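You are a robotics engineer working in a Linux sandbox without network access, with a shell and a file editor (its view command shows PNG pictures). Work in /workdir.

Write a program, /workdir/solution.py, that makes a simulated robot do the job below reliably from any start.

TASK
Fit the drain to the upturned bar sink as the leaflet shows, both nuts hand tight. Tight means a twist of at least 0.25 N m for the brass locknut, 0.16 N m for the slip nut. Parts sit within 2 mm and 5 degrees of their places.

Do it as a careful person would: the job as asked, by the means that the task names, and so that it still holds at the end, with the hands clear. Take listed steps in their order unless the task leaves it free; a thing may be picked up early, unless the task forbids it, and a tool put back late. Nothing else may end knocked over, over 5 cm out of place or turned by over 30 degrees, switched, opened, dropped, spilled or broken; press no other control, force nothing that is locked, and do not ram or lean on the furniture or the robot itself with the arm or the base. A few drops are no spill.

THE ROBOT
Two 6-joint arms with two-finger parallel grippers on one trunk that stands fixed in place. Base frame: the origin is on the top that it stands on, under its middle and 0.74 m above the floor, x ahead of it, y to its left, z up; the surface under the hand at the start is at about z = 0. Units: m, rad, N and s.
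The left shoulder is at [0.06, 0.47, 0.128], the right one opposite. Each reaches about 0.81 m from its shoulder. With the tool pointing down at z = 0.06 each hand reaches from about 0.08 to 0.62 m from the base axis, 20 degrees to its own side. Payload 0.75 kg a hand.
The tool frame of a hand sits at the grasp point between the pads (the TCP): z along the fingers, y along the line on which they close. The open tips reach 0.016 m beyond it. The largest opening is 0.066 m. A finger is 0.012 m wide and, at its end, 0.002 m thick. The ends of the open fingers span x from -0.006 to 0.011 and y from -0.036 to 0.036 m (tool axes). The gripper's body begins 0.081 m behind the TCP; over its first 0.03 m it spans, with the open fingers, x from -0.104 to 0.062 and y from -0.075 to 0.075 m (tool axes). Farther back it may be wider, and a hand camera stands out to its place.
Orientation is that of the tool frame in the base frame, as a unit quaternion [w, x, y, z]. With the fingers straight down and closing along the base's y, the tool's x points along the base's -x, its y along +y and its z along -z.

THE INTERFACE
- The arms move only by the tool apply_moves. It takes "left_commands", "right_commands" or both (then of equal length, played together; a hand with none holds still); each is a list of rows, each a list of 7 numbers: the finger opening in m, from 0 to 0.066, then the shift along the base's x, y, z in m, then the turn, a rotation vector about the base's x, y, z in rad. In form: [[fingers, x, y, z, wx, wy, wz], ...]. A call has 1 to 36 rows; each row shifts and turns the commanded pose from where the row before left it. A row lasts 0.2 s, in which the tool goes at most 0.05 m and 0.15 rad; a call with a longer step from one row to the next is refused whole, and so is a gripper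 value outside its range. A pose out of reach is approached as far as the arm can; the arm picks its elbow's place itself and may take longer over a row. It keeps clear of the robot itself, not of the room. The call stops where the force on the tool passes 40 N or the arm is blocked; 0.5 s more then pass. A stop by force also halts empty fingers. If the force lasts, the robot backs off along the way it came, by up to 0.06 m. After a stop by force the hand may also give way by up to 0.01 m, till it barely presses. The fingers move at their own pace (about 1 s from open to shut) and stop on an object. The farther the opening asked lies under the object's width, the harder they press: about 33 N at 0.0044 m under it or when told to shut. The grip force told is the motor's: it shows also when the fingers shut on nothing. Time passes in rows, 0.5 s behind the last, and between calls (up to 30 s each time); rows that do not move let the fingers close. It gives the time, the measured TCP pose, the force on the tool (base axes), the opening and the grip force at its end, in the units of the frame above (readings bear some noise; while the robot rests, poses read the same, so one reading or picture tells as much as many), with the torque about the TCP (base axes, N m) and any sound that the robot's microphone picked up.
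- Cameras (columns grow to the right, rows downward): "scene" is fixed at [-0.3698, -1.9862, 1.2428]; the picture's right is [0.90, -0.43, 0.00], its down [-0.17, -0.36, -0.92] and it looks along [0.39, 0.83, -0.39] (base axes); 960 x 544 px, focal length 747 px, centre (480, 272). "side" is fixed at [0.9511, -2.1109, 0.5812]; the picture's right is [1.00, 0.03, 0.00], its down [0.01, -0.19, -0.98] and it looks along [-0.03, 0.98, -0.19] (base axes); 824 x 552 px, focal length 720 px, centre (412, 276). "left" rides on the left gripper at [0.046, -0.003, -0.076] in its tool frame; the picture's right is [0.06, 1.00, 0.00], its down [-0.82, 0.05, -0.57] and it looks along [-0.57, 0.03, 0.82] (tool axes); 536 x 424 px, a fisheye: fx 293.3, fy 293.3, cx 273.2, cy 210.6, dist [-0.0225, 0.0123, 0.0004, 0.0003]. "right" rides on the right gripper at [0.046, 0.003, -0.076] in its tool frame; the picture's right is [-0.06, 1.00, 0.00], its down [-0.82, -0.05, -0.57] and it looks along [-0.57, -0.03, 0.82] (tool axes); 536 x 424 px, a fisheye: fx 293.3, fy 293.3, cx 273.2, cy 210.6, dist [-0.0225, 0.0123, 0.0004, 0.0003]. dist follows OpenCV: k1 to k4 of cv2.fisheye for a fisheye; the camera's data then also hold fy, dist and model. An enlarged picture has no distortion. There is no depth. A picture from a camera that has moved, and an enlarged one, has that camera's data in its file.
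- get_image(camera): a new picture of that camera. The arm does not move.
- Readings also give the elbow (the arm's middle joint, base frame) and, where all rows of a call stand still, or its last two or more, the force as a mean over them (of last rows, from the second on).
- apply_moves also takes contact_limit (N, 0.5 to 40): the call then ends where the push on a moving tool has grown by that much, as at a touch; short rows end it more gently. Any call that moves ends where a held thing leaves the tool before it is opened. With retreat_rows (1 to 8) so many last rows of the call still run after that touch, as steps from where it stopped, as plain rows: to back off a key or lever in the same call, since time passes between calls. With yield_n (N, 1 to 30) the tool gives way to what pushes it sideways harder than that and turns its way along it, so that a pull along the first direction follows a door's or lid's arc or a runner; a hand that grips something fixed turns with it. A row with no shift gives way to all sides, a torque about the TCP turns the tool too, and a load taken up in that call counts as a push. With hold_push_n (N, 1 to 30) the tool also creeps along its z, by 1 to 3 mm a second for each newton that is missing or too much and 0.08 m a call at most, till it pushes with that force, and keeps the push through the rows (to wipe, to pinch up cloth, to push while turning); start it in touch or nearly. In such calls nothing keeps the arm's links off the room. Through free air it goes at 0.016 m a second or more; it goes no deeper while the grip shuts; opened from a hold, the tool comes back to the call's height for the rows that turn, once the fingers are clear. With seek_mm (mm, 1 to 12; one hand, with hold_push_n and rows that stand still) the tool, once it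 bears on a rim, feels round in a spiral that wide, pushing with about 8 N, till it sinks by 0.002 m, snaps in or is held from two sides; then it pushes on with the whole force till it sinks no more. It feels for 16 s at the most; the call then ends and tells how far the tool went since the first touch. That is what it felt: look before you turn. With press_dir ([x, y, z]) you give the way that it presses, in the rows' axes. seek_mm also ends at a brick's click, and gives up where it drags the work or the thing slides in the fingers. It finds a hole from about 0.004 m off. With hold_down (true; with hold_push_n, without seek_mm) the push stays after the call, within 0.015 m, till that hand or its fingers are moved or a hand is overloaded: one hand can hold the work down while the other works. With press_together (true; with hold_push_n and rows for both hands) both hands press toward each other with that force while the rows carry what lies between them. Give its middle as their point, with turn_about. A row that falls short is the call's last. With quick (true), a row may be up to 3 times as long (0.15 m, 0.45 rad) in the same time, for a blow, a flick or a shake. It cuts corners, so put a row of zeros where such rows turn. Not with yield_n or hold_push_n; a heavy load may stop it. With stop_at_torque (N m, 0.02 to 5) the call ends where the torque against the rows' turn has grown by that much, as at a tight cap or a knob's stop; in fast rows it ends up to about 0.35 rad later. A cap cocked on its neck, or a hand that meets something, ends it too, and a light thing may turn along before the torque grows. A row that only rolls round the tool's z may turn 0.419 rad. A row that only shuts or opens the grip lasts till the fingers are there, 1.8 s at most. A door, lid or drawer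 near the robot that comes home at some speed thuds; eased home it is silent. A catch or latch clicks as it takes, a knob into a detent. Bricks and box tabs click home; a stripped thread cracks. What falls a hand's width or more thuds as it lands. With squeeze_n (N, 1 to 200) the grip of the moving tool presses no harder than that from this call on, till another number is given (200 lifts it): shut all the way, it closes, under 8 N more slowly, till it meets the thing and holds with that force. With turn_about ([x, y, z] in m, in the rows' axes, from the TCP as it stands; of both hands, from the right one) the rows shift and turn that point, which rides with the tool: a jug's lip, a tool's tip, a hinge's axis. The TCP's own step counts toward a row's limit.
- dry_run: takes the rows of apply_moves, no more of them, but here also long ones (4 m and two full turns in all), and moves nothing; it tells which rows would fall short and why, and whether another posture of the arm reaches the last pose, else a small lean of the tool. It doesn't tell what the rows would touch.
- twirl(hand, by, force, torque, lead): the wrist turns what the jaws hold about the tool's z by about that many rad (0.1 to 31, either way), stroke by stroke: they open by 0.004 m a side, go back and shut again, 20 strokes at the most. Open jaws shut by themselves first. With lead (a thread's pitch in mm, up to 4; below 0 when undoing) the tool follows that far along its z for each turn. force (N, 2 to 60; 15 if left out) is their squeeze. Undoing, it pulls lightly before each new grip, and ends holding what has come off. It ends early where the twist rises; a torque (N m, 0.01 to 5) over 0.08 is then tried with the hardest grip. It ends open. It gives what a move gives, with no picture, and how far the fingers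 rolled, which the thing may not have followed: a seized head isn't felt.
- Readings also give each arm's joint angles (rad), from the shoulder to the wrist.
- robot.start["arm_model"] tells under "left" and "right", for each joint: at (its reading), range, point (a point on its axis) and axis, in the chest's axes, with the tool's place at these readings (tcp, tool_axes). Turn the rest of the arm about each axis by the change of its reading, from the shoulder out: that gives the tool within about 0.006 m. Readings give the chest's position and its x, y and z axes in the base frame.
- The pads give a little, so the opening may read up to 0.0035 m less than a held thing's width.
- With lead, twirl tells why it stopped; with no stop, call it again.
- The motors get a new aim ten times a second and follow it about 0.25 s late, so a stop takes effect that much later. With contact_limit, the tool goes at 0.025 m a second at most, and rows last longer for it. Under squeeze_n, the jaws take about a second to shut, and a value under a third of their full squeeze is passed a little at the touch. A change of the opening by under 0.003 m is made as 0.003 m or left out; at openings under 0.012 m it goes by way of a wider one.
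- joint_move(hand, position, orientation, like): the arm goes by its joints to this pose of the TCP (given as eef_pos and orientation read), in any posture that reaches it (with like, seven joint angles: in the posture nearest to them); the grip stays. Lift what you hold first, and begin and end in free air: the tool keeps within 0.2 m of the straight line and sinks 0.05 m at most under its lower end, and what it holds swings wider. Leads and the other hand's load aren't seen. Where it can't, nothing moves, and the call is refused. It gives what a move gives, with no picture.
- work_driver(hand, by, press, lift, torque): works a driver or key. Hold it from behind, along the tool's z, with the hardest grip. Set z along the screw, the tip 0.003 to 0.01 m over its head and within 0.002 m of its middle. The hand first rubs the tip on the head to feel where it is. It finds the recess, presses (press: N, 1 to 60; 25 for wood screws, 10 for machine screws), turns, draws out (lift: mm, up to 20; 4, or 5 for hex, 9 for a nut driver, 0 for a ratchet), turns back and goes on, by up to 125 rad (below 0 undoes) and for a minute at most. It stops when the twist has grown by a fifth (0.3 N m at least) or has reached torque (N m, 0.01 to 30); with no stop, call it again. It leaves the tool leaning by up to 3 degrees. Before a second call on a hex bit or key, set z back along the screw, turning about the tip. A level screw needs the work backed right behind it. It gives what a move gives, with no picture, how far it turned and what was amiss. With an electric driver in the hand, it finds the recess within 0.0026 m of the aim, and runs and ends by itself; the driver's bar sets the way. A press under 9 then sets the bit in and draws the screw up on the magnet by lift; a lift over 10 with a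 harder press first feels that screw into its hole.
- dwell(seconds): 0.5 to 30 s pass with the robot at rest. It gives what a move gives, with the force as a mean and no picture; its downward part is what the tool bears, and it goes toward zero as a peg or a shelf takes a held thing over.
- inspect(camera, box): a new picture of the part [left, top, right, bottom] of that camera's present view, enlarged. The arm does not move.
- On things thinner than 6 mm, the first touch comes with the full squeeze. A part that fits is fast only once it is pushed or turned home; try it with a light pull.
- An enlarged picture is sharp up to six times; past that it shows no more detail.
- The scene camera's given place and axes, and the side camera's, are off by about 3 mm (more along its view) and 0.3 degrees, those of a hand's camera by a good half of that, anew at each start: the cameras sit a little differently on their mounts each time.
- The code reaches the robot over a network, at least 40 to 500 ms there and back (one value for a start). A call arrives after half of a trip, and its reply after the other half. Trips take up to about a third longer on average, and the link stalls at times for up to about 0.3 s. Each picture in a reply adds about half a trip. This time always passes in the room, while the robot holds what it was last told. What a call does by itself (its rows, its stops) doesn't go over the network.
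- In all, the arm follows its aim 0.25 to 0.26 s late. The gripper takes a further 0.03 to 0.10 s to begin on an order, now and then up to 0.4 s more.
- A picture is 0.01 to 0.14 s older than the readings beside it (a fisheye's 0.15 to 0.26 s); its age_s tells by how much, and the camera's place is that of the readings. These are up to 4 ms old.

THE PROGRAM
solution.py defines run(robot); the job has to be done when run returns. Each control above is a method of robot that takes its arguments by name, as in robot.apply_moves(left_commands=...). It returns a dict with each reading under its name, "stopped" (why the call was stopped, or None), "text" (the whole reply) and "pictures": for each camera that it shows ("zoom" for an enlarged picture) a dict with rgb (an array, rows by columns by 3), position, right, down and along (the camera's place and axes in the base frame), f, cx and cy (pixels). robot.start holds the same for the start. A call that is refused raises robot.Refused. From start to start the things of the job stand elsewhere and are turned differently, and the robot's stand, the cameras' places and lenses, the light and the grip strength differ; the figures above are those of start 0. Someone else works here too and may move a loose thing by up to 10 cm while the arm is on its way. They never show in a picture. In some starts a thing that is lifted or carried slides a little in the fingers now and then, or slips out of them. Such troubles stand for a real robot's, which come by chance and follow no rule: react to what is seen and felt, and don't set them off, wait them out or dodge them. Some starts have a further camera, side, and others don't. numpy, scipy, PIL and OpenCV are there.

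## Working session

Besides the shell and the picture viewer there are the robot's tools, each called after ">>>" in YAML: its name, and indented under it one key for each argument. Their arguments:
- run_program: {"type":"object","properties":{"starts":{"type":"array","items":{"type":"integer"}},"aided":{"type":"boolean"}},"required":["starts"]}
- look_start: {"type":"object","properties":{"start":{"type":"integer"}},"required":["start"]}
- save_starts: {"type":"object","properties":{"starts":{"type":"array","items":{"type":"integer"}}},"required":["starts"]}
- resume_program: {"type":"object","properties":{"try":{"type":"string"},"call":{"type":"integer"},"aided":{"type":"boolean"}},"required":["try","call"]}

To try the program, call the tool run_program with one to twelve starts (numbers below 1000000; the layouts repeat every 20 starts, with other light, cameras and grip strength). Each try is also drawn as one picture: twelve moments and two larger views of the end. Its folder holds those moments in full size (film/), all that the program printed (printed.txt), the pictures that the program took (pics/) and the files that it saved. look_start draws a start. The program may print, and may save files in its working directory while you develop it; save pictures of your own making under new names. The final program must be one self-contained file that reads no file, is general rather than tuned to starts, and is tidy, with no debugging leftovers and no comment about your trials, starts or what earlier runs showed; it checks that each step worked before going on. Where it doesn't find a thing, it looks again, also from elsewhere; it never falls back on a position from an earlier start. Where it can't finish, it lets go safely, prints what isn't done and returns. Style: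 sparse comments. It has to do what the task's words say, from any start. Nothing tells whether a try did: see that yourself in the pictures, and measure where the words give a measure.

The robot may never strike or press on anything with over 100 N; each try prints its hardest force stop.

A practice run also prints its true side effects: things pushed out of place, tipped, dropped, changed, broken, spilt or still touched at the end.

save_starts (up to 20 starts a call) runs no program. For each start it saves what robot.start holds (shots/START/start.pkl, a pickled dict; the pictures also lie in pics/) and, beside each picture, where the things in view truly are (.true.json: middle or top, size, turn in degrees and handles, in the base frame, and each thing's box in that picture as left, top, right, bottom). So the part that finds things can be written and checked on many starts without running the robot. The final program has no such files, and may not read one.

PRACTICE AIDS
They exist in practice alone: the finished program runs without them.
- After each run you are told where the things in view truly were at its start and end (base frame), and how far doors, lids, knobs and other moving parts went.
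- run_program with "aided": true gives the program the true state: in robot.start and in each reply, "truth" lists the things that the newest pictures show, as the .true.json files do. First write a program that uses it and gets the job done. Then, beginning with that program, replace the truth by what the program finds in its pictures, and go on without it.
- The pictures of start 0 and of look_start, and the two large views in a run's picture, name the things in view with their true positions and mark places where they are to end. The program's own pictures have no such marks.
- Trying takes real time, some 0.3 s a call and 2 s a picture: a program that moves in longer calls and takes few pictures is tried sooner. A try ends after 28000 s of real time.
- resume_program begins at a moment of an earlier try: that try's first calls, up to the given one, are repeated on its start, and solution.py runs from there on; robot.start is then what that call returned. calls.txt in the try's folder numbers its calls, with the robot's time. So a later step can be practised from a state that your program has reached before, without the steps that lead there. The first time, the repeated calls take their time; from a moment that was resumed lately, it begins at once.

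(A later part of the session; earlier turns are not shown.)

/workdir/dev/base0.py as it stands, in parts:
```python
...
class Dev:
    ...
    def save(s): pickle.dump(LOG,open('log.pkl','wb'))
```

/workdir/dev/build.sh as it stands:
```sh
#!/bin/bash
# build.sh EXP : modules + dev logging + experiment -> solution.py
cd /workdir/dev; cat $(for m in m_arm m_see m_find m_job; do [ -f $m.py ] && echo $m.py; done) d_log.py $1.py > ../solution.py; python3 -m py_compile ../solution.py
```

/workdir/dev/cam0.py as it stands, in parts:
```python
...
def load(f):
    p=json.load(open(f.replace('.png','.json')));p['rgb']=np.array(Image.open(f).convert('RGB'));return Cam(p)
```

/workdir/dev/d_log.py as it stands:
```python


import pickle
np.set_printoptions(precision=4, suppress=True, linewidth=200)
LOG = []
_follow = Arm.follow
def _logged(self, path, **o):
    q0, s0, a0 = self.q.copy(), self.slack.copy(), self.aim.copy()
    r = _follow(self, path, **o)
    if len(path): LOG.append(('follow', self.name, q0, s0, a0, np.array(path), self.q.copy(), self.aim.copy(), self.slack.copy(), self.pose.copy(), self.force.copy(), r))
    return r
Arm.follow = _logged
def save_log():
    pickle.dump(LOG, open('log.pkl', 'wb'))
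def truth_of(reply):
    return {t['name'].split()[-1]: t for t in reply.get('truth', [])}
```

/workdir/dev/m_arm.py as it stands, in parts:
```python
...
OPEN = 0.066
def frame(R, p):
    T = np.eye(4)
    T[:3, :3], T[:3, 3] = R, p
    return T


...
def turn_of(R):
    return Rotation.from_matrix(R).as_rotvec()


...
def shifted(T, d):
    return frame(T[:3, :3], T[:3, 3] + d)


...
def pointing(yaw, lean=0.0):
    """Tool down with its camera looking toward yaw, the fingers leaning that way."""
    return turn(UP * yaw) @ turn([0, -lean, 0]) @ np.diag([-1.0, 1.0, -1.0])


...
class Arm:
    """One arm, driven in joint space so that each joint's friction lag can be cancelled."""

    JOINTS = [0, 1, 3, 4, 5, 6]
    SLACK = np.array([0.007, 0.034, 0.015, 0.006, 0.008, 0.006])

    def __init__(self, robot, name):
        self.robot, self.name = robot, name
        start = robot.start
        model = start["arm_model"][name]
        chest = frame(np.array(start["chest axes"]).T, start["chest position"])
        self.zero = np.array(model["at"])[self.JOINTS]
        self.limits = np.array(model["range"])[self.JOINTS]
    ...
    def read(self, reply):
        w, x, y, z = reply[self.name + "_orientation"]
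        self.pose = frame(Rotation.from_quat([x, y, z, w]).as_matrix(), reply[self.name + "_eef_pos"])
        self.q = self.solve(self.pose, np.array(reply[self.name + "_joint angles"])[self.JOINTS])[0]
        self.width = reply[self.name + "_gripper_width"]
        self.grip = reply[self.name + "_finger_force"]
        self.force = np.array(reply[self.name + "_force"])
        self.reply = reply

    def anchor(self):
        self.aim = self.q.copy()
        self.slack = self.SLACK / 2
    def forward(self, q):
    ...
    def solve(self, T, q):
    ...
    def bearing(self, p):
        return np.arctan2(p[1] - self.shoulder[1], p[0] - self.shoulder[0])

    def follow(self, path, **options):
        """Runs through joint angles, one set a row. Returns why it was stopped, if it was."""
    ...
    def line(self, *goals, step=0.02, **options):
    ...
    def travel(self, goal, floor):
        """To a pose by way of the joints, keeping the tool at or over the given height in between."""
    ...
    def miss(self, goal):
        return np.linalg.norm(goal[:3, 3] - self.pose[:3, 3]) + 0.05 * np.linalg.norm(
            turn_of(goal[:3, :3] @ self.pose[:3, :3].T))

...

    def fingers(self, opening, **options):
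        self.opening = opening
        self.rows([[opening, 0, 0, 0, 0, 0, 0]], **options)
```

>>> run_program:
  starts: [1,7,8,12,14,17,19,23]
  aided: true

```text
start 1: the program ran to its end; ended at 69 s after 50 calls; force stops 0; side effects: none; picture: runs/007_start1/film.png
truly, at the start (base frame, m): drain gasket middle [0.107, -0.115, 0.023], turned -91.0 degrees; friction washer middle [0.105, -0.211, 0.022], turned -91.0 degrees; flanged tailpiece middle [0.279, -0.166, 0.058], turned -91.0 degrees; brass locknut middle [0.289, -0.098, 0.019], turned 178.0 degrees; slip nut middle [0.181, -0.236, 0.022], turned -80.0 degrees; sink drain leaflet middle [0.469, -0.214, 0.133], turned -91.0 degrees; screen panel middle [0.71, 0.32, 0.149], turned -90.0 degrees; rough butcher block middle [0.77, -0.41, 0.155], turned -90.0 degrees
truly, at the end (base frame, m): drain gasket middle [0.107, -0.115, 0.023], turned -91.0 degrees; friction washer middle [0.105, -0.211, 0.022], turned -91.0 degrees; flanged tailpiece middle [0.279, -0.166, 0.058], turned -91.0 degrees; brass locknut middle [0.289, -0.098, 0.019], turned 178.0 degrees; slip nut middle [0.181, -0.236, 0.022], turned -80.0 degrees; drain parts board middle [0.189, -0.164, 0.01], turned -91.0 degrees; sink drain leaflet middle [0.469, -0.214, 0.133], turned -91.0 degrees; upturned bar sink middle [0.202, 0.09, 0.076], turned -90.0 degrees
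left [3.9 2.1 1.4 1.8] ; right [1.8 2.1 2.3 1.8] ; left [1.7 1.7 0.8] ; left [2.4 1.8 2.3 1. ] ; left [9.5 4.3 1.9 2.6] ; right [2.7 2.4 1.8 1.5] ; right [3.  1.1] ; right [1.2] ; right [6.5 4.3 1.8 1.3] ; right [3.9 3.5 1.8 1.1] ;

start 7: the program ran to its end; ended at 50 s after 50 calls; force stops 0; side effects: none; picture: runs/007_start7/film.png
truly, at the start (base frame, m): drain gasket middle [0.212, -0.069, 0.023], turned -86.0 degrees; friction washer middle [0.218, -0.165, 0.022], turned -86.0 degrees; flanged tailpiece middle [0.388, -0.106, 0.058], turned -86.0 degrees; brass locknut middle [0.31, -0.062, 0.019], turned -86.0 degrees; slip nut middle [0.369, -0.212, 0.018], turned -27.0 degrees; upturned bar sink middle [0.302, 0.14, 0.076], turned -90.0 degrees; drain parts board middle [0.298, -0.111, 0.01], turned -86.0 degrees; sink drain leaflet middle [0.564, -0.183, 0.133], turned -86.0 degrees
truly, at the end (base frame, m): drain gasket middle [0.212, -0.069, 0.023], turned -86.0 degrees; friction washer middle [0.218, -0.165, 0.022], turned -86.0 degrees; flanged tailpiece middle [0.388, -0.106, 0.058], turned -86.0 degrees; brass locknut middle [0.31, -0.062, 0.019], turned -86.0 degrees; slip nut middle [0.369, -0.212, 0.018], turned -27.0 degrees; drain parts board middle [0.298, -0.111, 0.01], turned -86.0 degrees; sink drain leaflet middle [0.564, -0.183, 0.133], turned -86.0 degrees; upturned bar sink middle [0.302, 0.14, 0.076], turned -90.0 degrees; rail with tacked veneer middle [0.83, -0.05, 0.163], turned -90.0 degrees
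left [6.  2.3 1. ] ; right [2.3 1.3 1. ] ; left [6.1 0.9] ; left [2.  1.4 1.7 0.7] ; left [8.8 3.3 2.9 2.6] ; right [6.  1.8 1.3 0.9] ; right [5.8 1.7 2.7 2.9] ; right [3.2 2.6 0.5] ; right [4.1 1.6 1. ] ; right [3.5 2.4 1.9 2.3] ;

start 8: the program ran to its end; ended at 69 s after 54 calls; force stops 0; side effects: none; picture: runs/007_start8/film.png
truly, at the start (base frame, m): drain gasket middle [0.17, -0.113, 0.023], turned -92.0 degrees; friction washer middle [0.166, -0.209, 0.022], turned -92.0 degrees; flanged tailpiece middle [0.341, -0.169, 0.058], turned -92.0 degrees; brass locknut middle [0.37, -0.261, 0.015], turned -15.0 degrees; slip nut middle [0.37, -0.095, 0.022], turned 117.0 degrees; sink drain leaflet middle [0.522, -0.2, 0.133], turned -90.0 degrees; drain parts board middle [0.251, -0.165, 0.01], turned -92.0 degrees
truly, at the end (base frame, m): drain gasket middle [0.17, -0.113, 0.023], turned -92.0 degrees; friction washer middle [0.166, -0.209, 0.022], turned -92.0 degrees; flanged tailpiece middle [0.341, -0.169, 0.058], turned -92.0 degrees; brass locknut middle [0.37, -0.261, 0.015], turned -15.0 degrees; slip nut middle [0.37, -0.095, 0.022], turned 117.0 degrees; sink drain leaflet middle [0.522, -0.2, 0.133], turned -90.0 degrees; drain parts board middle [0.251, -0.165, 0.01], turned -92.0 degrees; upturned bar sink middle [0.252, 0.09, 0.076], turned -90.0 degrees; rail with tacked veneer middle [0.78, -0.1, 0.163], turned -90.0 degrees
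left [5.3 2.3 1.7 0.7] ; right [2.8 1.4 1.3 1.7] ; left [3.9 3.6 2.8 1.4] ; left [2.1 1.3 1.5 0.8] ; left [9.3 3.8 2.8 2.3] ; right [7.1 1.4 2.1 1.3] ; right [4.9 1.6 2.6 1.6] ; right [ 9.9 10.   4.9  1.4] ; right [6.6 2.4 0.4] ; right [3.7 1.8 1.1] ;

start 12: the program ran to its end; ended at 56 s after 52 calls; force stops 0; side effects: none; picture: runs/007_start12/film.png
truly, at the start (base frame, m): drain gasket middle [0.211, -0.058, 0.023], turned -96.0 degrees; friction washer middle [0.201, -0.153, 0.022], turned -96.0 degrees; flanged tailpiece middle [0.378, -0.123, 0.058], turned -96.0 degrees; brass locknut middle [0.308, -0.068, 0.019], turned -96.0 degrees; slip nut middle [0.28, -0.216, 0.019], turned -131.0 degrees; upturned bar sink middle [0.302, 0.14, 0.076], turned -90.0 degrees; drain parts board middle [0.288, -0.114, 0.01], turned -96.0 degrees; sink drain leaflet middle [0.576, -0.133, 0.133], turned -92.0 degrees
truly, at the end (base frame, m): drain gasket middle [0.211, -0.058, 0.023], turned -96.0 degrees; friction washer middle [0.201, -0.153, 0.022], turned -96.0 degrees; flanged tailpiece middle [0.378, -0.123, 0.058], turned -96.0 degrees; brass locknut middle [0.308, -0.068, 0.019], turned -96.0 degrees; slip nut middle [0.28, -0.216, 0.019], turned -131.0 degrees; drain parts board middle [0.288, -0.114, 0.01], turned -96.0 degrees; sink drain leaflet middle [0.576, -0.133, 0.133], turned -92.0 degrees; upturned bar sink middle [0.302, 0.14, 0.076], turned -90.0 degrees
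left [5.5 2.1 1. ] ; right [3.  1.3 3.7 2.8] ; left [4.1 1.3 1.1] ; left [1.3 1.3 2.  1.9] ; left [8.5 2.2 4.  2.9] ; right [6.1 2.5 2.3 1.3] ; right [3.1 1.4 1.7 1.7] ; right [1.2 1.7 1.7 1.7] ; right [3.8 1.9 0.9] ; right [3.9 1.8 1.2] ;

start 14: the program ran to its end; ended at 49 s after 50 calls; force stops 0; side effects: none; picture: runs/007_start14/film.png
truly, at the start (base frame, m): drain gasket middle [0.269, -0.072, 0.023], turned -90.0 degrees; friction washer middle [0.269, -0.168, 0.022], turned -90.0 degrees; flanged tailpiece middle [0.442, -0.12, 0.058], turned -90.0 degrees; brass locknut middle [0.387, -0.044, 0.019], turned 153.0 degrees; slip nut middle [0.448, -0.209, 0.022], turned 98.0 degrees; upturned bar sink middle [0.352, 0.14, 0.076], turned -90.0 degrees; drain parts board middle [0.352, -0.12, 0.01], turned -90.0 degrees; sink drain leaflet middle [0.614, -0.15, 0.133], turned -95.0 degrees
truly, at the end (base frame, m): drain gasket middle [0.269, -0.072, 0.023], turned -90.0 degrees; friction washer middle [0.269, -0.168, 0.022], turned -90.0 degrees; flanged tailpiece middle [0.442, -0.12, 0.058], turned -90.0 degrees; brass locknut middle [0.387, -0.044, 0.019], turned 153.0 degrees; slip nut middle [0.448, -0.209, 0.022], turned 98.0 degrees; drain parts board middle [0.352, -0.12, 0.01], turned -90.0 degrees; sink drain leaflet middle [0.614, -0.15, 0.133], turned -95.0 degrees; upturned bar sink middle [0.352, 0.14, 0.076], turned -90.0 degrees; rail with tacked veneer middle [0.88, -0.05, 0.163], turned -90.0 degrees
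left [4.8 2.9 3.5 2.3] ; right [2.9 0.8] ; left [4.7 1.3 1.8 3.6] ; left [3.2 1.1] ; left [10.4  3.1  2.2  2.2] ; right [5.8 3.9 2.4 1.3] ; right [4.1 2.7 1.5 1.3] ; right [2.3 4.8 1. ] ; right [4.6 1.5 1. ] ; right [5.5 2.3 1.8 4.1] ;

start 17: the program ran to its end; ended at 49 s after 47 calls; force stops 0; side effects: none; picture: runs/007_start17/film.png
truly, at the start (base frame, m): drain gasket middle [0.269, -0.122, 0.023], turned -90.0 degrees; friction washer middle [0.269, -0.218, 0.022], turned -90.0 degrees; flanged tailpiece middle [0.442, -0.17, 0.058], turned -90.0 degrees; brass locknut middle [0.352, -0.089, 0.019], turned 166.0 degrees; slip nut middle [0.364, -0.248, 0.022], turned -156.0 degrees; upturned bar sink middle [0.352, 0.09, 0.076], turned -90.0 degrees; drain parts board middle [0.352, -0.17, 0.01], turned -90.0 degrees; sink drain leaflet middle [0.613, -0.195, 0.133], turned -92.0 degrees
truly, at the end (base frame, m): drain gasket middle [0.269, -0.122, 0.023], turned -90.0 degrees; friction washer middle [0.269, -0.218, 0.022], turned -90.0 degrees; flanged tailpiece middle [0.442, -0.17, 0.058], turned -90.0 degrees; brass locknut middle [0.352, -0.089, 0.019], turned 166.0 degrees; slip nut middle [0.364, -0.248, 0.022], turned -156.0 degrees; drain parts board middle [0.352, -0.17, 0.01], turned -90.0 degrees; sink drain leaflet middle [0.613, -0.195, 0.133], turned -92.0 degrees; upturned bar sink middle [0.352, 0.09, 0.076], turned -90.0 degrees; rail with tacked veneer middle [0.88, -0.1, 0.163], turned -90.0 degrees
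left [5.5 2.5 0.6] ; right [1.3 1.1] ; left [5.9 3.  2.9 2.7] ; left [1.2 1.2] ; left [11.4  2.5  3.6  3.6] ; right [5.2 1.6 2.  2.5] ; right [5.7 1.5 2.1 1.1] ; right [2.7 3.7 2.1 2. ] ; right [5.2 2.2 0.8] ; right [1.1] ;

start 19: the program ran to its end; ended at 68 s after 52 calls; force stops 0; side effects: none; picture: runs/007_start19/film.png
truly, at the start (base frame, m): drain gasket middle [0.207, -0.062, 0.023], turned -94.0 degrees; friction washer middle [0.201, -0.158, 0.022], turned -94.0 degrees; flanged tailpiece middle [0.377, -0.121, 0.058], turned -94.0 degrees; brass locknut middle [0.406, -0.19, 0.019], turned 79.0 degrees; slip nut middle [0.403, -0.06, 0.022], turned 91.0 degrees; upturned bar sink middle [0.302, 0.14, 0.076], turned -90.0 degrees; drain parts board middle [0.287, -0.116, 0.01], turned -94.0 degrees; sink drain leaflet middle [0.581, -0.198, 0.133], turned -91.0 degrees
truly, at the end (base frame, m): drain gasket middle [0.207, -0.062, 0.023], turned -94.0 degrees; friction washer middle [0.201, -0.158, 0.022], turned -94.0 degrees; flanged tailpiece middle [0.377, -0.121, 0.058], turned -94.0 degrees; brass locknut middle [0.406, -0.19, 0.019], turned 79.0 degrees; slip nut middle [0.403, -0.06, 0.022], turned 91.0 degrees; drain parts board middle [0.287, -0.116, 0.01], turned -94.0 degrees; sink drain leaflet middle [0.581, -0.198, 0.133], turned -91.0 degrees; upturned bar sink middle [0.302, 0.14, 0.076], turned -90.0 degrees
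left [6.4 2.6 1.6 2.4] ; right [4.  3.  2.8 2.4] ; left [3.5 1.5 3.6 2.5] ; left [1.] ; left [9.4 4.4 3.3 2.3] ; right [6.6 3.3 1.3 2.3] ; right [6.  2.9 2.  3.8] ; right [11.1  7.9  3.   2.1] ; right [11.   3.9  3.9  2.8] ; right [7.2 1.7 1. ] ;

start 23: the program ran to its end; ended at 62 s after 52 calls; force stops 0; side effects: none; picture: runs/007_start23/film.png
truly, at the start (base frame, m): drain gasket middle [0.194, -0.105, 0.023], turned -78.0 degrees; friction washer middle [0.213, -0.199, 0.022], turned -78.0 degrees; flanged tailpiece middle [0.373, -0.116, 0.058], turned -78.0 degrees; brass locknut middle [0.372, -0.044, 0.019], turned 84.0 degrees; slip nut middle [0.314, -0.216, 0.022], turned 168.0 degrees; drain parts board middle [0.285, -0.135, 0.01], turned -78.0 degrees; sink drain leaflet middle [0.546, -0.107, 0.133], turned -91.0 degrees; upturned bar sink middle [0.302, 0.14, 0.076], turned -90.0 degrees; screen panel middle [0.81, 0.37, 0.149], turned -90.0 degrees
truly, at the end (base frame, m): drain gasket middle [0.194, -0.105, 0.023], turned -78.0 degrees; friction washer middle [0.213, -0.199, 0.022], turned -78.0 degrees; flanged tailpiece middle [0.373, -0.116, 0.058], turned -78.0 degrees; brass locknut middle [0.372, -0.044, 0.019], turned 84.0 degrees; slip nut middle [0.314, -0.216, 0.022], turned 168.0 degrees; sink drain leaflet middle [0.546, -0.107, 0.133], turned -91.0 degrees; drain parts board middle [0.285, -0.135, 0.01], turned -78.0 degrees; upturned bar sink middle [0.302, 0.14, 0.076], turned -90.0 degrees
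left [3.  1.1] ; right [2.1 2.  1.2 0.9] ; left [2.1 1.5 1.7 1.1] ; left [1.9 2.  3.2 1.6] ; left [6.9 2.9 1.2] ; right [5.4 1.8 2.6 1.3] ; right [3.  1.6 1.3 2.4] ; right [4.3 2.1 1.7 2.4] ; right [7.1 6.4 1.9 5.1] ; right [3.2 1.9 0.5] ;
```

```bash
cd /workdir; cat > dev/a4.py <<'E'
import sys,glob;sys.path.insert(0,'/workdir/dev')
from m_arm import *
import pickle
np.set_printoptions(precision=2,suppress=True,linewidth=200)
class R_:pass
rows=[]
for f in sorted(glob.glob('/workdir/runs/00[67]_*/log.pkl')):
    L=pickle.load(open(f,'rb'));r=R_();r.start=L[0][1]
    A={h:Arm(r,h) for h in('left','right')}
    for e in L:
        if e[0]!='follow':continue
        _,h,q0,s0,a0,path,q,aim,s,pose,F,st=e
        rows.append((f,h,q0,s0,a0,path[-1],q,aim,s,len(path),np.hypot(*(pose[:2,3]-A[h].shoulder[:2]))))
W=np.full((600,1800,3),255,np.uint8)
for j in range(3):
    cv2.line(W,(j*600,300),(j*600+600,300),(0,0,0));cv2.line(W,(j*600+300,0),(j*600+300,600),(0,0,0))
    for k in(-20,-10,10,20):cv2.line(W,(j*600+300+k*12,295),(j*600+300+k*12,305),(0,0,0));cv2.line(W,(j*600+295,300+k*12),(j*600+305,300+k*12),(0,0,0))
    for f,h,q0,s0,a0,g,q,aim,s,n,r in rows:
        if n>1:continue
        want=(g-q0)[j]*1000;got=(q-q0)[j]*1000
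        rev=abs((aim-a0)[j]*1000-want)/Arm.SLACK[j]/1000
        col=(0,0,255) if rev>.7 else (0,160,0) if rev>.1 else (255,0,0)
        cv2.circle(W,(int(j*600+300+want*12),int(300-got*12)),3,col,-1)
cv2.imwrite('/workdir/pics/m.png',W)
for j in range(3):
    print('joint',j)
    for lo,hi in((0.2,.33),(.33,.42),(.42,.5),(.5,.6)):
        o=[]
        for sg in(1,-1):
            x=[((q-aim)[j]*1000) for f,h,q0,s0,a0,g,q,aim,s,n,r in rows if lo<r<hi and (q-q0)[j]*sg>.004 and abs(s[j]-(sg>0)*Arm.SLACK[j])<1e-6]
            if x:o.append('%+d: n%d %.1f sd %.1f'%(sg,len(x),np.mean(x),np.std(x)))
        print('  r',lo,hi,o)
E
python3 dev/a4.py
```

```text
joint 0
  r 0.2 0.33 ['+1: n21 -6.4 sd 4.0', '-1: n13 0.7 sd 3.1']
  r 0.33 0.42 ['+1: n37 -5.7 sd 6.8', '-1: n37 -0.6 sd 6.0']
  r 0.42 0.5 ['+1: n27 -6.0 sd 4.5', '-1: n29 -1.8 sd 4.5']
  r 0.5 0.6 ['+1: n4 -6.9 sd 2.0', '-1: n6 -0.5 sd 4.2']
joint 1
  r 0.2 0.33 ['+1: n13 -18.3 sd 5.8', '-1: n20 15.0 sd 4.0']
  r 0.33 0.42 ['+1: n52 -15.4 sd 4.9', '-1: n33 22.6 sd 6.0']
  r 0.42 0.5 ['+1: n28 -13.7 sd 4.4', '-1: n13 29.1 sd 5.7']
  r 0.5 0.6 ['+1: n6 -11.6 sd 5.8', '-1: n7 36.1 sd 4.7']
joint 2
  r 0.2 0.33 ['+1: n28 -2.8 sd 6.4', '-1: n12 14.0 sd 5.1']
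  r 0.33 0.42 ['+1: n64 -7.3 sd 14.5', '-1: n41 12.9 sd 9.8']
  r 0.42 0.5 ['+1: n20 1.5 sd 10.5', '-1: n24 16.7 sd 11.6']
  r 0.5 0.6 ['+1: n4 4.4 sd 5.6', '-1: n7 23.8 sd 8.1']
```

View /workdir/pics/m.png

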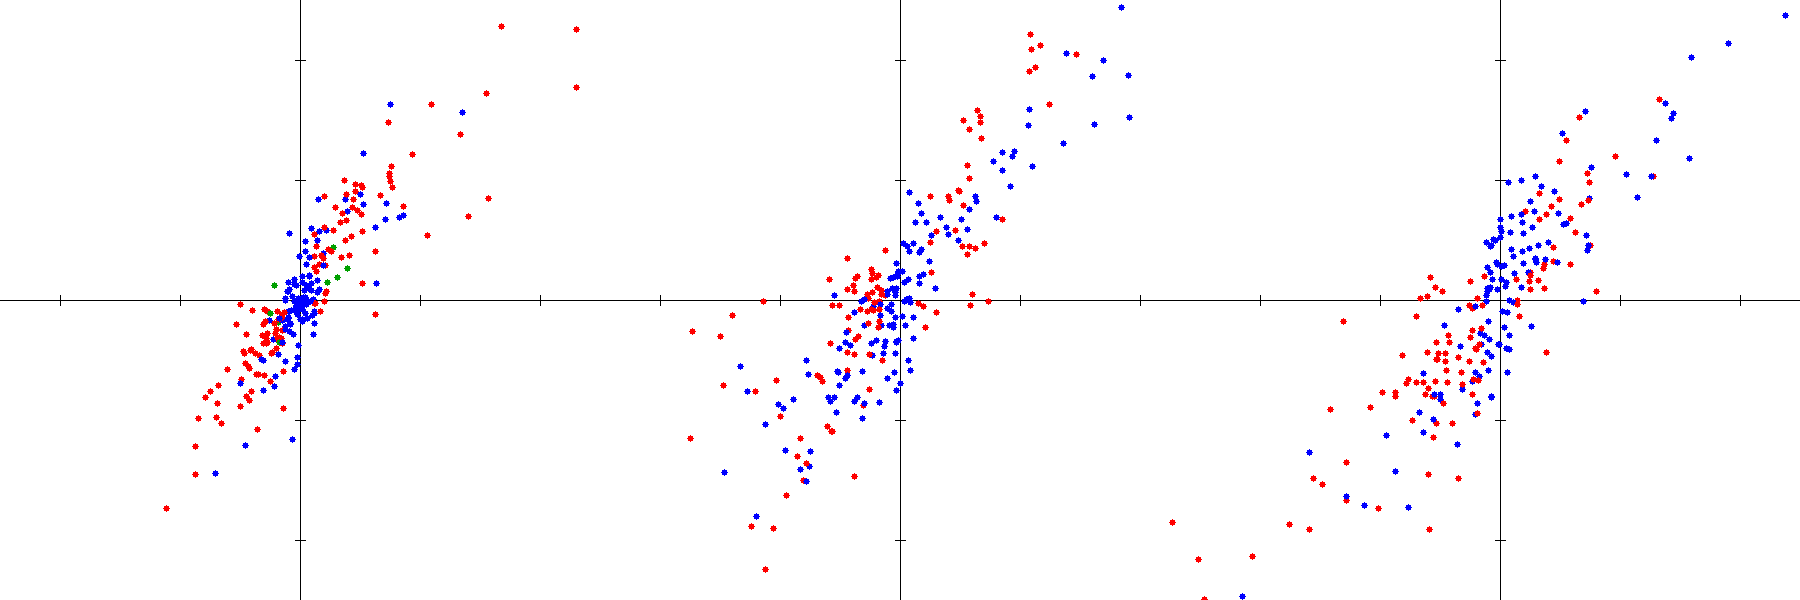

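```bash
cd /workdir; cat > dev/e3.py <<'E'


def run(robot):
    L = Arm(robot, 'left')
    rng = np.random.default_rng(int(robot.start['left_eef_pos'][0] * 1e4))
    p = np.array([0.3, 0.14, 0.22])
    T0 = frame(pointing(L.bearing(p), 0.1), p)
    L.travel(T0, 0.26)
    out = []
    for k in range(90):
        mode = k % 3
        size = 0.0015 if k % 9 < 6 else 0.008
        G = shifted(T0, rng.normal(size=3) * size)
        goal = L.solve(G, L.q)[0]
        q0, s0 = L.q.copy(), L.slack.copy()
        new = np.where(goal - q0 > 0.0012, L.SLACK, np.where(goal - q0 < -0.0012, 0, s0))
        total = goal - q0 + new - s0
        ts = [[1], [.25, .5, .75, 1], [.5, .75, .87, .94, .98, 1]][mode]
        before = L.forward(L.aim)[0]; rows = []
        for t in ts:
            after = L.forward(L.aim + total * t)[0]
            rows.append([OPEN, *(after[:3, 3] - before[:3, 3]), *turn_of(after[:3, :3] @ before[:3, :3].T)]); before = after
        L.rows(rows); q1 = L.q.copy(); F1 = L.force.copy()
        L.read(robot.dwell(seconds=1.0)); q2 = L.q.copy()
        L.aim = L.aim + total
        L.slack = np.where(np.abs(q2 - q0) > 0.003, new, np.clip(s0 + total - (q2 - q0), 0, L.SLACK))
        out.append((mode, size, q0, goal, q1, q2, total, L.aim.copy(), L.miss(G), L.force.copy(), np.array(L.reply['left_wrist_torque']), L.forward(q2)[1], np.array(L.reply['left_joint angles'])))
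    pickle.dump(out, open('log.pkl', 'wb'))
E
dev/build.sh e3
```

```text
(no output)
```

>>> run_program:
  starts: [7,8]

```text
start 7: the program ran to its end; ended at 269 s after 181 calls; force stops 0; side effects: none; picture: runs/008_start7/film.png
truly, at the start (base frame, m): drain gasket middle [0.212, -0.069, 0.023], turned -86.0 degrees; friction washer middle [0.218, -0.165, 0.022], turned -86.0 degrees; flanged tailpiece middle [0.388, -0.106, 0.058], turned -86.0 degrees; brass locknut middle [0.31, -0.062, 0.019], turned -86.0 degrees; slip nut middle [0.369, -0.212, 0.018], turned -27.0 degrees; upturned bar sink middle [0.302, 0.14, 0.076], turned -90.0 degrees; drain parts board middle [0.298, -0.111, 0.01], turned -86.0 degrees; sink drain leaflet middle [0.564, -0.183, 0.133], turned -86.0 degrees
truly, at the end (base frame, m): drain gasket middle [0.212, -0.069, 0.023], turned -86.0 degrees; friction washer middle [0.218, -0.165, 0.022], turned -86.0 degrees; flanged tailpiece middle [0.388, -0.106, 0.058], turned -86.0 degrees; brass locknut middle [0.31, -0.062, 0.019], turned -86.0 degrees; slip nut middle [0.369, -0.212, 0.018], turned -27.0 degrees; upturned bar sink middle [0.302, 0.14, 0.076], turned -90.0 degrees; drain parts board middle [0.298, -0.111, 0.01], turned -86.0 degrees; sink drain leaflet middle [0.564, -0.183, 0.133], turned -86.0 degrees

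start 8: the program ran to its end; ended at 310 s after 181 calls; force stops 0; side effects: none; picture: runs/008_start8/film.png
truly, at the start (base frame, m): drain gasket middle [0.17, -0.113, 0.023], turned -92.0 degrees; friction washer middle [0.166, -0.209, 0.022], turned -92.0 degrees; flanged tailpiece middle [0.341, -0.169, 0.058], turned -92.0 degrees; brass locknut middle [0.37, -0.261, 0.015], turned -15.0 degrees; slip nut middle [0.37, -0.095, 0.022], turned 117.0 degrees; sink drain leaflet middle [0.522, -0.2, 0.133], turned -90.0 degrees; drain parts board middle [0.251, -0.165, 0.01], turned -92.0 degrees
truly, at the end (base frame, m): drain gasket middle [0.17, -0.113, 0.023], turned -92.0 degrees; friction washer middle [0.166, -0.209, 0.022], turned -92.0 degrees; flanged tailpiece middle [0.341, -0.169, 0.058], turned -92.0 degrees; brass locknut middle [0.37, -0.261, 0.015], turned -15.0 degrees; slip nut middle [0.37, -0.095, 0.022], turned 117.0 degrees; upturned bar sink middle [0.252, 0.09, 0.076], turned -90.0 degrees; drain parts board middle [0.251, -0.165, 0.01], turned -92.0 degrees; sink drain leaflet middle [0.522, -0.2, 0.133], turned -90.0 degrees
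```

```bash
cd /workdir; python3 - <<'E'
import pickle,glob,numpy as np
np.set_printoptions(precision=1,suppress=True,linewidth=200)
for f in sorted(glob.glob('runs/008_*/log.pkl')):
    O=pickle.load(open(f,'rb'))
    for m in range(3):
        X=[o for o in O if o[0]==m]
        print(m,'creep',np.std([o[5]-o[4] for o in X],0)*1000,'err',np.std([o[5]-o[3] for o in X],0)*1000,'miss %.2f'%(np.median([o[8] for o in X])*1000))
        for j in range(6):
            up=[(o[5]-o[7])[j]*1000 for o in X if (o[5]-o[2])[j]>.002 and o[6][j]>0];dn=[(o[5]-o[7])[j]*1000 for o in X if (o[5]-o[2])[j]<-.002 and o[6][j]<0]
            if j<3 or j==4:print('    j%d band %.1f sd %.1f %.1f'%(j+1,np.mean(dn)-np.mean(up),np.std(up),np.std(dn)),end='')
        print()
    e=np.array([o[5]-o[7] for o in O]);F=np.array([np.r_[o[9],o[10],1] for o in O])
    c=np.linalg.lstsq(F,e,rcond=None)[0];print('lag from wrench: resid',np.std(F@c-e,0)*1000,'of',np.std(e,0)*1000)
for o in O[:24]: print(o[0],(o[3]-o[2])[:5]*1000,o[6][:5]*1000,(o[5]-o[2])[:5]*1000,(o[5]-o[7])[:5]*1000)
E
```

```text
0 creep [1.4 2.  2.9 1.9 2.2 1.4] err [3.3 3.7 7.  3.4 5.9 4. ] miss 2.14
    j1 band 6.3 sd 2.3 1.9    j2 band 31.3 sd 2.5 2.9    j3 band 8.3 sd 4.4 3.9    j5 band 3.0 sd 3.4 3.4
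1 creep [0.8 1.8 2.  1.  1.5 1.1] err [2.  4.1 5.7 3.6 5.4 2.6] miss 2.01
    j1 band 5.6 sd 1.8 1.1    j2 band 31.2 sd 2.7 2.3    j3 band 13.9 sd 2.8 3.6    j5 band 6.7 sd 3.2 3.3
2 creep [0.4 0.9 1.2 0.7 0.9 0.8] err [2.8 3.8 5.1 3.7 4.5 4.2] miss 1.89
    j1 band 3.9 sd 1.9 1.5    j2 band 33.1 sd 2.5 3.1    j3 band 10.0 sd 3.7 3.9    j5 band 4.3 sd 3.2 2.7
lag from wrench: resid [2.3 3.5 3.8 2.5 3.2 3.2] of [ 3.1 16.   6.8  3.   4.1  4. ]
0 creep [1.3 2.7 4.1 1.7 3.3 1.7] err [2.8 4.  7.5 3.6 6.1 4.3] miss 2.25
    j1 band 4.7 sd 2.1 2.5    j2 band 34.6 sd 3.7 2.3    j3 band 10.1 sd 4.2 5.4    j5 band 3.5 sd 4.1 3.7
1 creep [1.1 1.5 2.2 1.7 1.7 1.2] err [3.6 4.8 8.  4.2 6.4 4.8] miss 3.11
    j1 band 3.9 sd 2.2 1.9    j2 band 31.7 sd 3.2 2.4    j3 band 7.3 sd 4.1 4.2    j5 band 5.3 sd 1.9 3.6
2 creep [0.6 1.  1.5 1.  1.2 0.8] err [3.2 2.9 6.3 3.  6.1 4.2] miss 2.38
    j1 band 4.8 sd 2.3 1.5    j2 band 35.0 sd 3.0 2.1    j3 band 10.8 sd 4.2 4.9    j5 band 2.7 sd 4.3 3.4
lag from wrench: resid [2.3 4.1 4.  2.5 3.4 3.7] of [ 3.  17.   6.5  3.   4.   4.4]
0 [ -0.3  -0.8 -10.5  -4.6  12.5] [ -0.3  -0.8 -25.5  -6.1  20.5] [  3.1   1.4 -19.3  -9.9  20.7] [ 1.2 11.2 15.4 -2.3 -5.6]
1 [-0.3 11.5 -7.2  4.9 -5.9] [ -0.3  45.5  -7.2  10.9 -13.9] [ -0.7  27.8  -8.5   9.6 -13.1] [ 0.8 -6.5 14.1 -3.6 -4.8]
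2 [ -2.9 -24.6   6.7  -4.3  10. ] [ -9.9 -58.6  21.7 -10.3  18. ] [ -5.4 -21.1   5.2  -5.8  21.3] [ 5.3 31.  -2.5  0.9 -1.5]
0 [  3.3   6.5  -4.5   1.4 -15.2] [ 10.3  40.5 -19.5   7.4 -23.2] [  8.4   5.4  -4.3   2.1 -22.6] [ 3.4 -4.1 12.8 -4.3 -0.9]
1 [-4.  -8.6 16.8 -0.9 -0. ] [-11.  -42.6  31.8  -0.9  -0. ] [-11.1  -9.6  20.3   4.2  -3.7] [ 3.3 28.8  1.3  0.7 -4.5]
2 [  1.6  11.7 -20.8  -4.5  10.3] [  8.6  45.7 -35.8  -9.7  18.3] [  5.4   7.2 -20.4  -6.4  14.2] [ 0.  -9.7 16.7  4.  -8.6]
0 [  7.4  35.9   6.4   0.8 -42.1] [  7.4  35.9  21.4   0.8 -50.1] [  5.6  32.2  21.6  -5.8 -51.1] [ -1.8 -13.3  16.9  -2.6  -9.6]
1 [ 19.3 -54.   20.5   4.9  30.9] [ 19.3 -88.   20.5  10.9  38.9] [ 22.9 -54.3  13.2   9.3  37.3] [  1.7  20.3   9.6  -4.2 -11.3]
2 [-66.7  59.4 -74.9   1.9  16.8] [-73.7  93.4 -89.9   1.9  16.8] [-72.5  59.1 -75.2   6.2  10.2] [  2.9 -14.   24.2   0.  -17.9]
0 [ 42.2 -29.9  38.4  -7.9  -1.3] [ 49.2 -63.9  53.4 -13.9  -9.3] [ 47.5 -21.8  35.4 -12.5  -3. ] [  1.2  28.1   6.2   1.4 -11.6]
1 [ -5.3 -18.7  13.9   4.6   1.4] [-12.3 -18.7  13.9  10.6   9.4] [ -7.8 -18.9  11.1   4.   10.5] [  5.7  27.9   3.4  -5.2 -10.5]
2 [ 3.4  3.1 -5.4  0.5 -3.7] [ 10.4  37.1 -20.4   0.5 -11.7] [  5.7   3.8 -14.    4.1  -3.3] [ 1.  -5.4  9.8 -1.7 -2.1]
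0 [ 1.1 -3.5 18.8 -3.9 -7.8] [  1.1 -37.5  33.8  -9.9  -7.8] [ 1.3 -5.  26.9 -1.7 -7.5] [ 1.2 27.2  2.8  6.5 -1.8]
1 [  1.    4.4 -11.6  -2.3   0.3] [  1.   38.4 -26.6  -2.3   0.3] [  3.8   2.8 -14.4 -10.1  -6.1] [ 4.1 -8.5 15.1 -1.2 -8.2]
2 [-7.7  0.3 -9.1  8.2 19.7] [-14.5   0.3  -9.1  14.2  27.7] [-12.    1.9 -10.9  12.5  25.9] [ 6.6 -6.9 13.3 -2.9 -9.9]
0 [ -6.2 -19.1  39.7  -3.2 -26.6] [ -6.2 -51.5  54.7  -9.2 -34.6] [ -8.4 -22.4  47.3  -5.6 -28.6] [ 4.4 22.3  5.9  0.7 -3.8]
1 [ 32.9  40.6  11.1  -0.7 -54. ] [ 39.9  74.6  11.1  -0.7 -54. ] [ 30.4  43.8  14.4  -2.8 -49.1] [-5.  -8.5  9.3 -1.4  1.1]
2 [-26.4 -11.8 -36.3   5.   36.6] [-33.4 -45.8 -51.3   8.9  44.6] [-21.6 -12.8 -41.5   6.4  31.8] [  6.8  24.5  19.1  -3.9 -11.8]
0 [  2.6 -15.4   3.9  -2.2  22.5] [  9.6 -15.4  18.9  -8.2  22.5] [  1.6 -16.5   3.2  -2.7  30.3] [-1.2 23.4  3.4  1.6 -3.9]
1 [ 7.8  1.9  1.5 -0.1 -9.4] [  7.8  35.9   1.5  -0.1 -17.4] [ 12.   -1.6  15.8  -5.  -25.8] [  3.  -14.   17.8  -3.3 -12.3]
2 [-13.8   3.3 -17.3   5.8  19.5] [-20.8   3.3 -32.3  11.3  27.5] [-19.1   4.5 -24.1  13.7  24.9] [  4.6 -12.8  25.9  -0.9 -14.9]
0 [11.1 -0.8  4.5 -8.4 -3.5] [ 18.1  -0.8  19.5 -14.4 -11.5] [ 14.5   0.8   8.4 -10.4  -4.7] [  1.  -11.2  14.8   3.2  -8.1]
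1 [-6.5  6.9 -8.8  2.2 -2.3] [-13.5   8.5 -23.8   8.2  -2.3] [ -7.9  13.  -22.6   0.7   0.7] [ 6.6 -6.7 16.  -4.4 -5.1]
2 [  7.9 -16.2  27.1   0.9  -6.3] [ 14.9 -50.2  42.1   0.9  -6.3] [ 10.8 -17.9  33.8   4.4  -9.7] [ 2.5 25.5  7.7 -0.9 -8.5]
```

```bash
cd /workdir; cat > dev/e3.py <<'E'


def run(robot):
    L = Arm(robot, 'left')
    p = np.array([0.3, 0.14, 0.25])
    T0 = frame(pointing(L.bearing(p), 0.1), p)
    L.travel(T0, 0.27)
    def series(name, rows, n, dwell=0):
        P = [L.pose[:3, 3].copy()]; Q = [L.q.copy()]
        for k in range(n):
            L.rows([[OPEN, *r, 0, 0, 0] for r in rows])
            if dwell: L.read(robot.dwell(seconds=dwell))
            P.append(L.pose[:3, 3].copy()); Q.append(L.q.copy())
        d = np.diff(P, axis=0) * 1000
        print(name, 'mean', d.mean(0).round(2), 'sd', d.std(0).round(2), 'q sd', (np.diff(Q, axis=0).std(0) * 1000).round(1))
    series('zero', [[0, 0, 0]], 8)
    series('zero5', [[0, 0, 0]] * 5, 8)
    series('pre', [[0, 0, -.005]] * 3, 1)
    series('0.1', [[0, 0, -.0001]], 10)
    series('0.1x8', [[0, 0, -.0001]] * 8, 10)
    series('1', [[0, 0, -.001]], 10)
    series('1 dw', [[0, 0, -.001]], 10, 1.0)
    series('1+00', [[0, 0, -.001], [0, 0, 0], [0, 0, 0]], 10)
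    for nm, n, st in (('slow', 10, .001), ('mid', 2, .005), ('fast', 1, .01)):
        series('up', [[0, 0, .01]] * 6, 1); series('pre', [[0, 0, -.005]] * 2, 1)
        series(nm, [[0, 0, -st]] * n + [[0, 0, 0]] * 2, 5)
    P = []
    for k in range(12):
        L.rows([[OPEN, 0, 0, .01, 0, 0, 0]] * 2 + [[OPEN, 0, 0, -.004, 0, 0, 0]] * 5 + [[OPEN, 0, 0, 0, 0, 0, 0]] * 2); P.append(L.pose[:3, 3].copy())
    print('repeat', (np.std(P, 0) * 1000).round(2))
    P = []
    for k in range(12):
        L.rows([[OPEN, 0, 0, .01, 0, 0, 0]] * 2 + [[OPEN, 0, 0, -.008, 0, 0, 0]] * 2 + [[OPEN, 0, 0, -.0004, 0, 0, 0]] * 10); P.append(L.pose[:3, 3].copy())
    print('repeat slow', (np.std(P, 0) * 1000).round(2))
E
dev/build.sh e3
```

```text
(no output)
```

>>> run_program:
  starts: [7]
  aided: true

```text
start 7: the program ran to its end; ended at 204 s after 123 calls; force stops 0; side effects: none; picture: runs/009_start7/film.png
truly, at the start (base frame, m): drain gasket middle [0.212, -0.069, 0.023], turned -86.0 degrees; friction washer middle [0.218, -0.165, 0.022], turned -86.0 degrees; flanged tailpiece middle [0.388, -0.106, 0.058], turned -86.0 degrees; brass locknut middle [0.31, -0.062, 0.019], turned -86.0 degrees; slip nut middle [0.369, -0.212, 0.018], turned -27.0 degrees; upturned bar sink middle [0.302, 0.14, 0.076], turned -90.0 degrees; drain parts board middle [0.298, -0.111, 0.01], turned -86.0 degrees; sink drain leaflet middle [0.564, -0.183, 0.133], turned -86.0 degrees
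truly, at the end (base frame, m): drain gasket middle [0.212, -0.069, 0.023], turned -86.0 degrees; friction washer middle [0.218, -0.165, 0.022], turned -86.0 degrees; flanged tailpiece middle [0.388, -0.106, 0.058], turned -86.0 degrees; brass locknut middle [0.31, -0.062, 0.019], turned -86.0 degrees; slip nut middle [0.369, -0.212, 0.018], turned -27.0 degrees; upturned bar sink middle [0.302, 0.14, 0.076], turned -90.0 degrees; drain parts board middle [0.298, -0.111, 0.01], turned -86.0 degrees; sink drain leaflet middle [0.564, -0.183, 0.133], turned -86.0 degrees
zero mean [0.   0.14 0.  ] sd [0.12 0.09 0.16] q sd [0.3 0.5 1.1 0.3 1.  0.3]
zero5 mean [-0.04  0.1   0.15] sd [0.1  0.1  0.05] q sd [0.2 0.8 1.1 0.3 1.2 0.2]
pre mean [  0.4  -0.2 -16.9] sd [0. 0. 0.] q sd [0. 0. 0. 0. 0. 0.]
0.1 mean [0.03 0.02 0.05] sd [0.12 0.12 0.07] q sd [0.1 0.5 0.8 0.  1.5 0.9]
0.1x8 mean [ 0.    0.08 -0.52] sd [0.13 0.21 0.43] q sd [0.5 0.7 1.7 0.7 1.9 0.9]
1 mean [-0.06  0.03 -1.01] sd [0.2  0.19 0.54] q sd [0.4 1.1 2.5 0.5 2.  0.9]
1 dw mean [-0.01  0.07 -0.85] sd [0.14 0.4  0.77] q sd [0.3 1.  3.2 0.5 2.4 1. ]
1+00 mean [ 0.04 -0.01 -0.73] sd [0.28 0.29 0.61] q sd [0.4 0.7 2.1 0.9 1.1 0.6]
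up mean [-1.2  1.7 57.1] sd [0. 0. 0.] q sd [0. 0. 0. 0. 0. 0.]
pre mean [ 0.9 -1.4 -4.6] sd [0. 0. 0.] q sd [0. 0. 0. 0. 0. 0.]
slow mean [  0.    -0.14 -10.6 ] sd [0.18 0.36 0.99] q sd [0.4 1.2 3.6 0.7 3.3 0.8]
up mean [-0.5  1.4 59.5] sd [0. 0. 0.] q sd [0. 0. 0. 0. 0. 0.]
pre mean [ 0.5 -1.2 -6.6] sd [0. 0. 0.] q sd [0. 0. 0. 0. 0. 0.]
mid mean [ -0.02  -0.02 -10.6 ] sd [0.23 0.29 1.47] q sd [0.4 0.9 5.2 0.6 3.3 1.3]
up mean [-0.8  1.6 57.8] sd [0. 0. 0.] q sd [0. 0. 0. 0. 0. 0.]
pre mean [ 0.8 -1.5 -5.9] sd [0. 0. 0.] q sd [0. 0. 0. 0. 0. 0.]
fast mean [ -0.06   0.02 -10.7 ] sd [0.27 0.37 1.16] q sd [0.8 0.5 4.4 1.1 2.8 2. ]
repeat [0.28 0.28 0.82]
repeat slow [0.15 0.18 0.31]
```

```bash
cd /workdir; python3 - <<'E'
s=open('dev/m_arm.py').read()
s=s.replace("SLACK = np.array([0.007, 0.034, 0.015, 0.006, 0.008, 0.006])","SLACK = np.array([0.004, 0.033, 0.009, 0.003, 0.003, 0.003])")
s=s.replace('''        self.pose = frame(Rotation.from_quat([x, y, z, w]).as_matrix(), reply[self.name + "_eef_pos"])
        self.q = self.solve(self.pose, np.array(reply[self.name + "_joint angles"])[self.JOINTS])[0]
''','''        pose = frame(Rotation.from_quat([x, y, z, w]).as_matrix(), reply[self.name + "_eef_pos"])
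        q = np.array(reply[self.name + "_joint angles"])[self.JOINTS]
        F, J = self.forward(q)
        weight = np.array([8.0, 8, 8, 1, 1, 1])
        e = weight * np.r_[pose[:3, 3] - F[:3, 3], turn_of(pose[:3, :3] @ F[:3, :3].T)]
        J = J * weight[:, None]
        self.q = q + np.linalg.solve(J.T @ J + np.eye(6), J.T @ e)
        self.pose = self.forward(self.q)[0]
''')
s=s.replace('''    def fingers(self''','''    def nudge(self, shift, point=(0, 0, 0), rows=2):
        """A small shift of a point that rides with the tool, by elbow and wrist alone: they stick least."""
        J = self.forward(self.q)[1]
        J = J[:3] + np.cross(J[3:].T, self.pose[:3, :3] @ point).T
        step = np.zeros(6)
        step[2:5] = np.linalg.solve(J[:, 2:5], shift)
        self.follow([self.q + step * (k + 1) / rows for k in range(rows)] + [self.q + step])

    def fingers(self''')
open('dev/m_arm.py','w').write(s)
E
cat > dev/e3.py <<'E'


def run(robot):
    L = Arm(robot, 'left')
    rng = np.random.default_rng(1)
    p = np.array([0.3, 0.14, 0.2])
    T0 = frame(pointing(L.bearing(p), 0.1), p)
    L.travel(T0, 0.26)
    E = []
    for k in range(22):
        G = shifted(T0, rng.normal(size=3) * 0.006)
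        e = []
        L.line(G, G, step=0.01); e.append(L.pose[:3, 3] - G[:3, 3])
        for _ in range(3):
            L.nudge(G[:3, 3] - L.pose[:3, 3]); e.append(L.pose[:3, 3] - G[:3, 3])
        E.append(e)
    print((np.sqrt(np.mean(np.square(E), 0)) * 1000).round(2))
    save_log()
E
dev/build.sh e3
```

```text
(no output)
```

>>> run_program:
  starts: [7,8]
  aided: true

```text
start 7: the program ran to its end; ended at 108 s after 89 calls; force stops 0; side effects: none; picture: runs/010_start7/film.png
truly, at the start (base frame, m): drain gasket middle [0.212, -0.069, 0.023], turned -86.0 degrees; friction washer middle [0.218, -0.165, 0.022], turned -86.0 degrees; flanged tailpiece middle [0.388, -0.106, 0.058], turned -86.0 degrees; brass locknut middle [0.31, -0.062, 0.019], turned -86.0 degrees; slip nut middle [0.369, -0.212, 0.018], turned -27.0 degrees; upturned bar sink middle [0.302, 0.14, 0.076], turned -90.0 degrees; drain parts board middle [0.298, -0.111, 0.01], turned -86.0 degrees; sink drain leaflet middle [0.564, -0.183, 0.133], turned -86.0 degrees
truly, at the end (base frame, m): drain gasket middle [0.212, -0.069, 0.023], turned -86.0 degrees; friction washer middle [0.218, -0.165, 0.022], turned -86.0 degrees; flanged tailpiece middle [0.388, -0.106, 0.058], turned -86.0 degrees; brass locknut middle [0.31, -0.062, 0.019], turned -86.0 degrees; slip nut middle [0.369, -0.212, 0.018], turned -27.0 degrees; upturned bar sink middle [0.302, 0.14, 0.076], turned -90.0 degrees; drain parts board middle [0.298, -0.111, 0.01], turned -86.0 degrees; sink drain leaflet middle [0.564, -0.183, 0.133], turned -86.0 degrees
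[[0.77 0.69 1.76]
 [0.74 0.57 0.89]
 [0.6  0.55 0.73]
 [0.49 0.52 0.51]]

start 8: the program ran to its end; ended at 128 s after 89 calls; force stops 0; side effects: none; picture: runs/010_start8/film.png
truly, at the start (base frame, m): drain gasket middle [0.17, -0.113, 0.023], turned -92.0 degrees; friction washer middle [0.166, -0.209, 0.022], turned -92.0 degrees; flanged tailpiece middle [0.341, -0.169, 0.058], turned -92.0 degrees; brass locknut middle [0.37, -0.261, 0.015], turned -15.0 degrees; slip nut middle [0.37, -0.095, 0.022], turned 117.0 degrees; sink drain leaflet middle [0.522, -0.2, 0.133], turned -90.0 degrees; drain parts board middle [0.251, -0.165, 0.01], turned -92.0 degrees
truly, at the end (base frame, m): drain gasket middle [0.17, -0.113, 0.023], turned -92.0 degrees; friction washer middle [0.166, -0.209, 0.022], turned -92.0 degrees; flanged tailpiece middle [0.341, -0.169, 0.058], turned -92.0 degrees; brass locknut middle [0.37, -0.261, 0.015], turned -15.0 degrees; slip nut middle [0.37, -0.095, 0.022], turned 117.0 degrees; upturned bar sink middle [0.252, 0.09, 0.076], turned -90.0 degrees; drain parts board middle [0.251, -0.165, 0.01], turned -92.0 degrees; sink drain leaflet middle [0.522, -0.2, 0.133], turned -90.0 degrees
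[[1.04 0.88 1.08]
 [0.79 0.71 1.08]
 [0.61 0.56 0.92]
 [0.58 0.44 0.82]]
```

```bash
cd /workdir
cat > dev/data.py <<'E'
import pickle,glob,numpy as np
from PIL import Image
def pics(tag,arm=None,pat='/workdir/runs/00[67]_*/log.pkl'):
    for f in sorted(glob.glob(pat)):
        L=pickle.load(open(f,'rb'))
        for e in L:
            if e[0]=='pic' and e[2]==tag and arm in(None,e[1]): yield f.split('/')[-2],L[0][1],e
def sheet(ims,cols,w,out='/workdir/pics/m.png'):
    ims=[Image.fromarray(np.ascontiguousarray(i)).convert('RGB') for i in ims]
    ims=[i.resize((w,round(i.height*w/i.width)),Image.LANCZOS) for i in ims];h=max(i.height for i in ims)
    M=Image.new('RGB',(cols*w,-(-len(ims)//cols)*h))
    for k,i in enumerate(ims):M.paste(i,(k%cols*w,k//cols*h))
    M.save(out)
E
cd dev; python3 - <<'E'
from data import *
a=[e[3]['rgb'] for n,s,e in pics('over','right')]
b=[e[3]['rgb'] for n,s,e in pics('over','left')]
sheet(a+b[:5],5,380)
E
```

```text
(no output)
```

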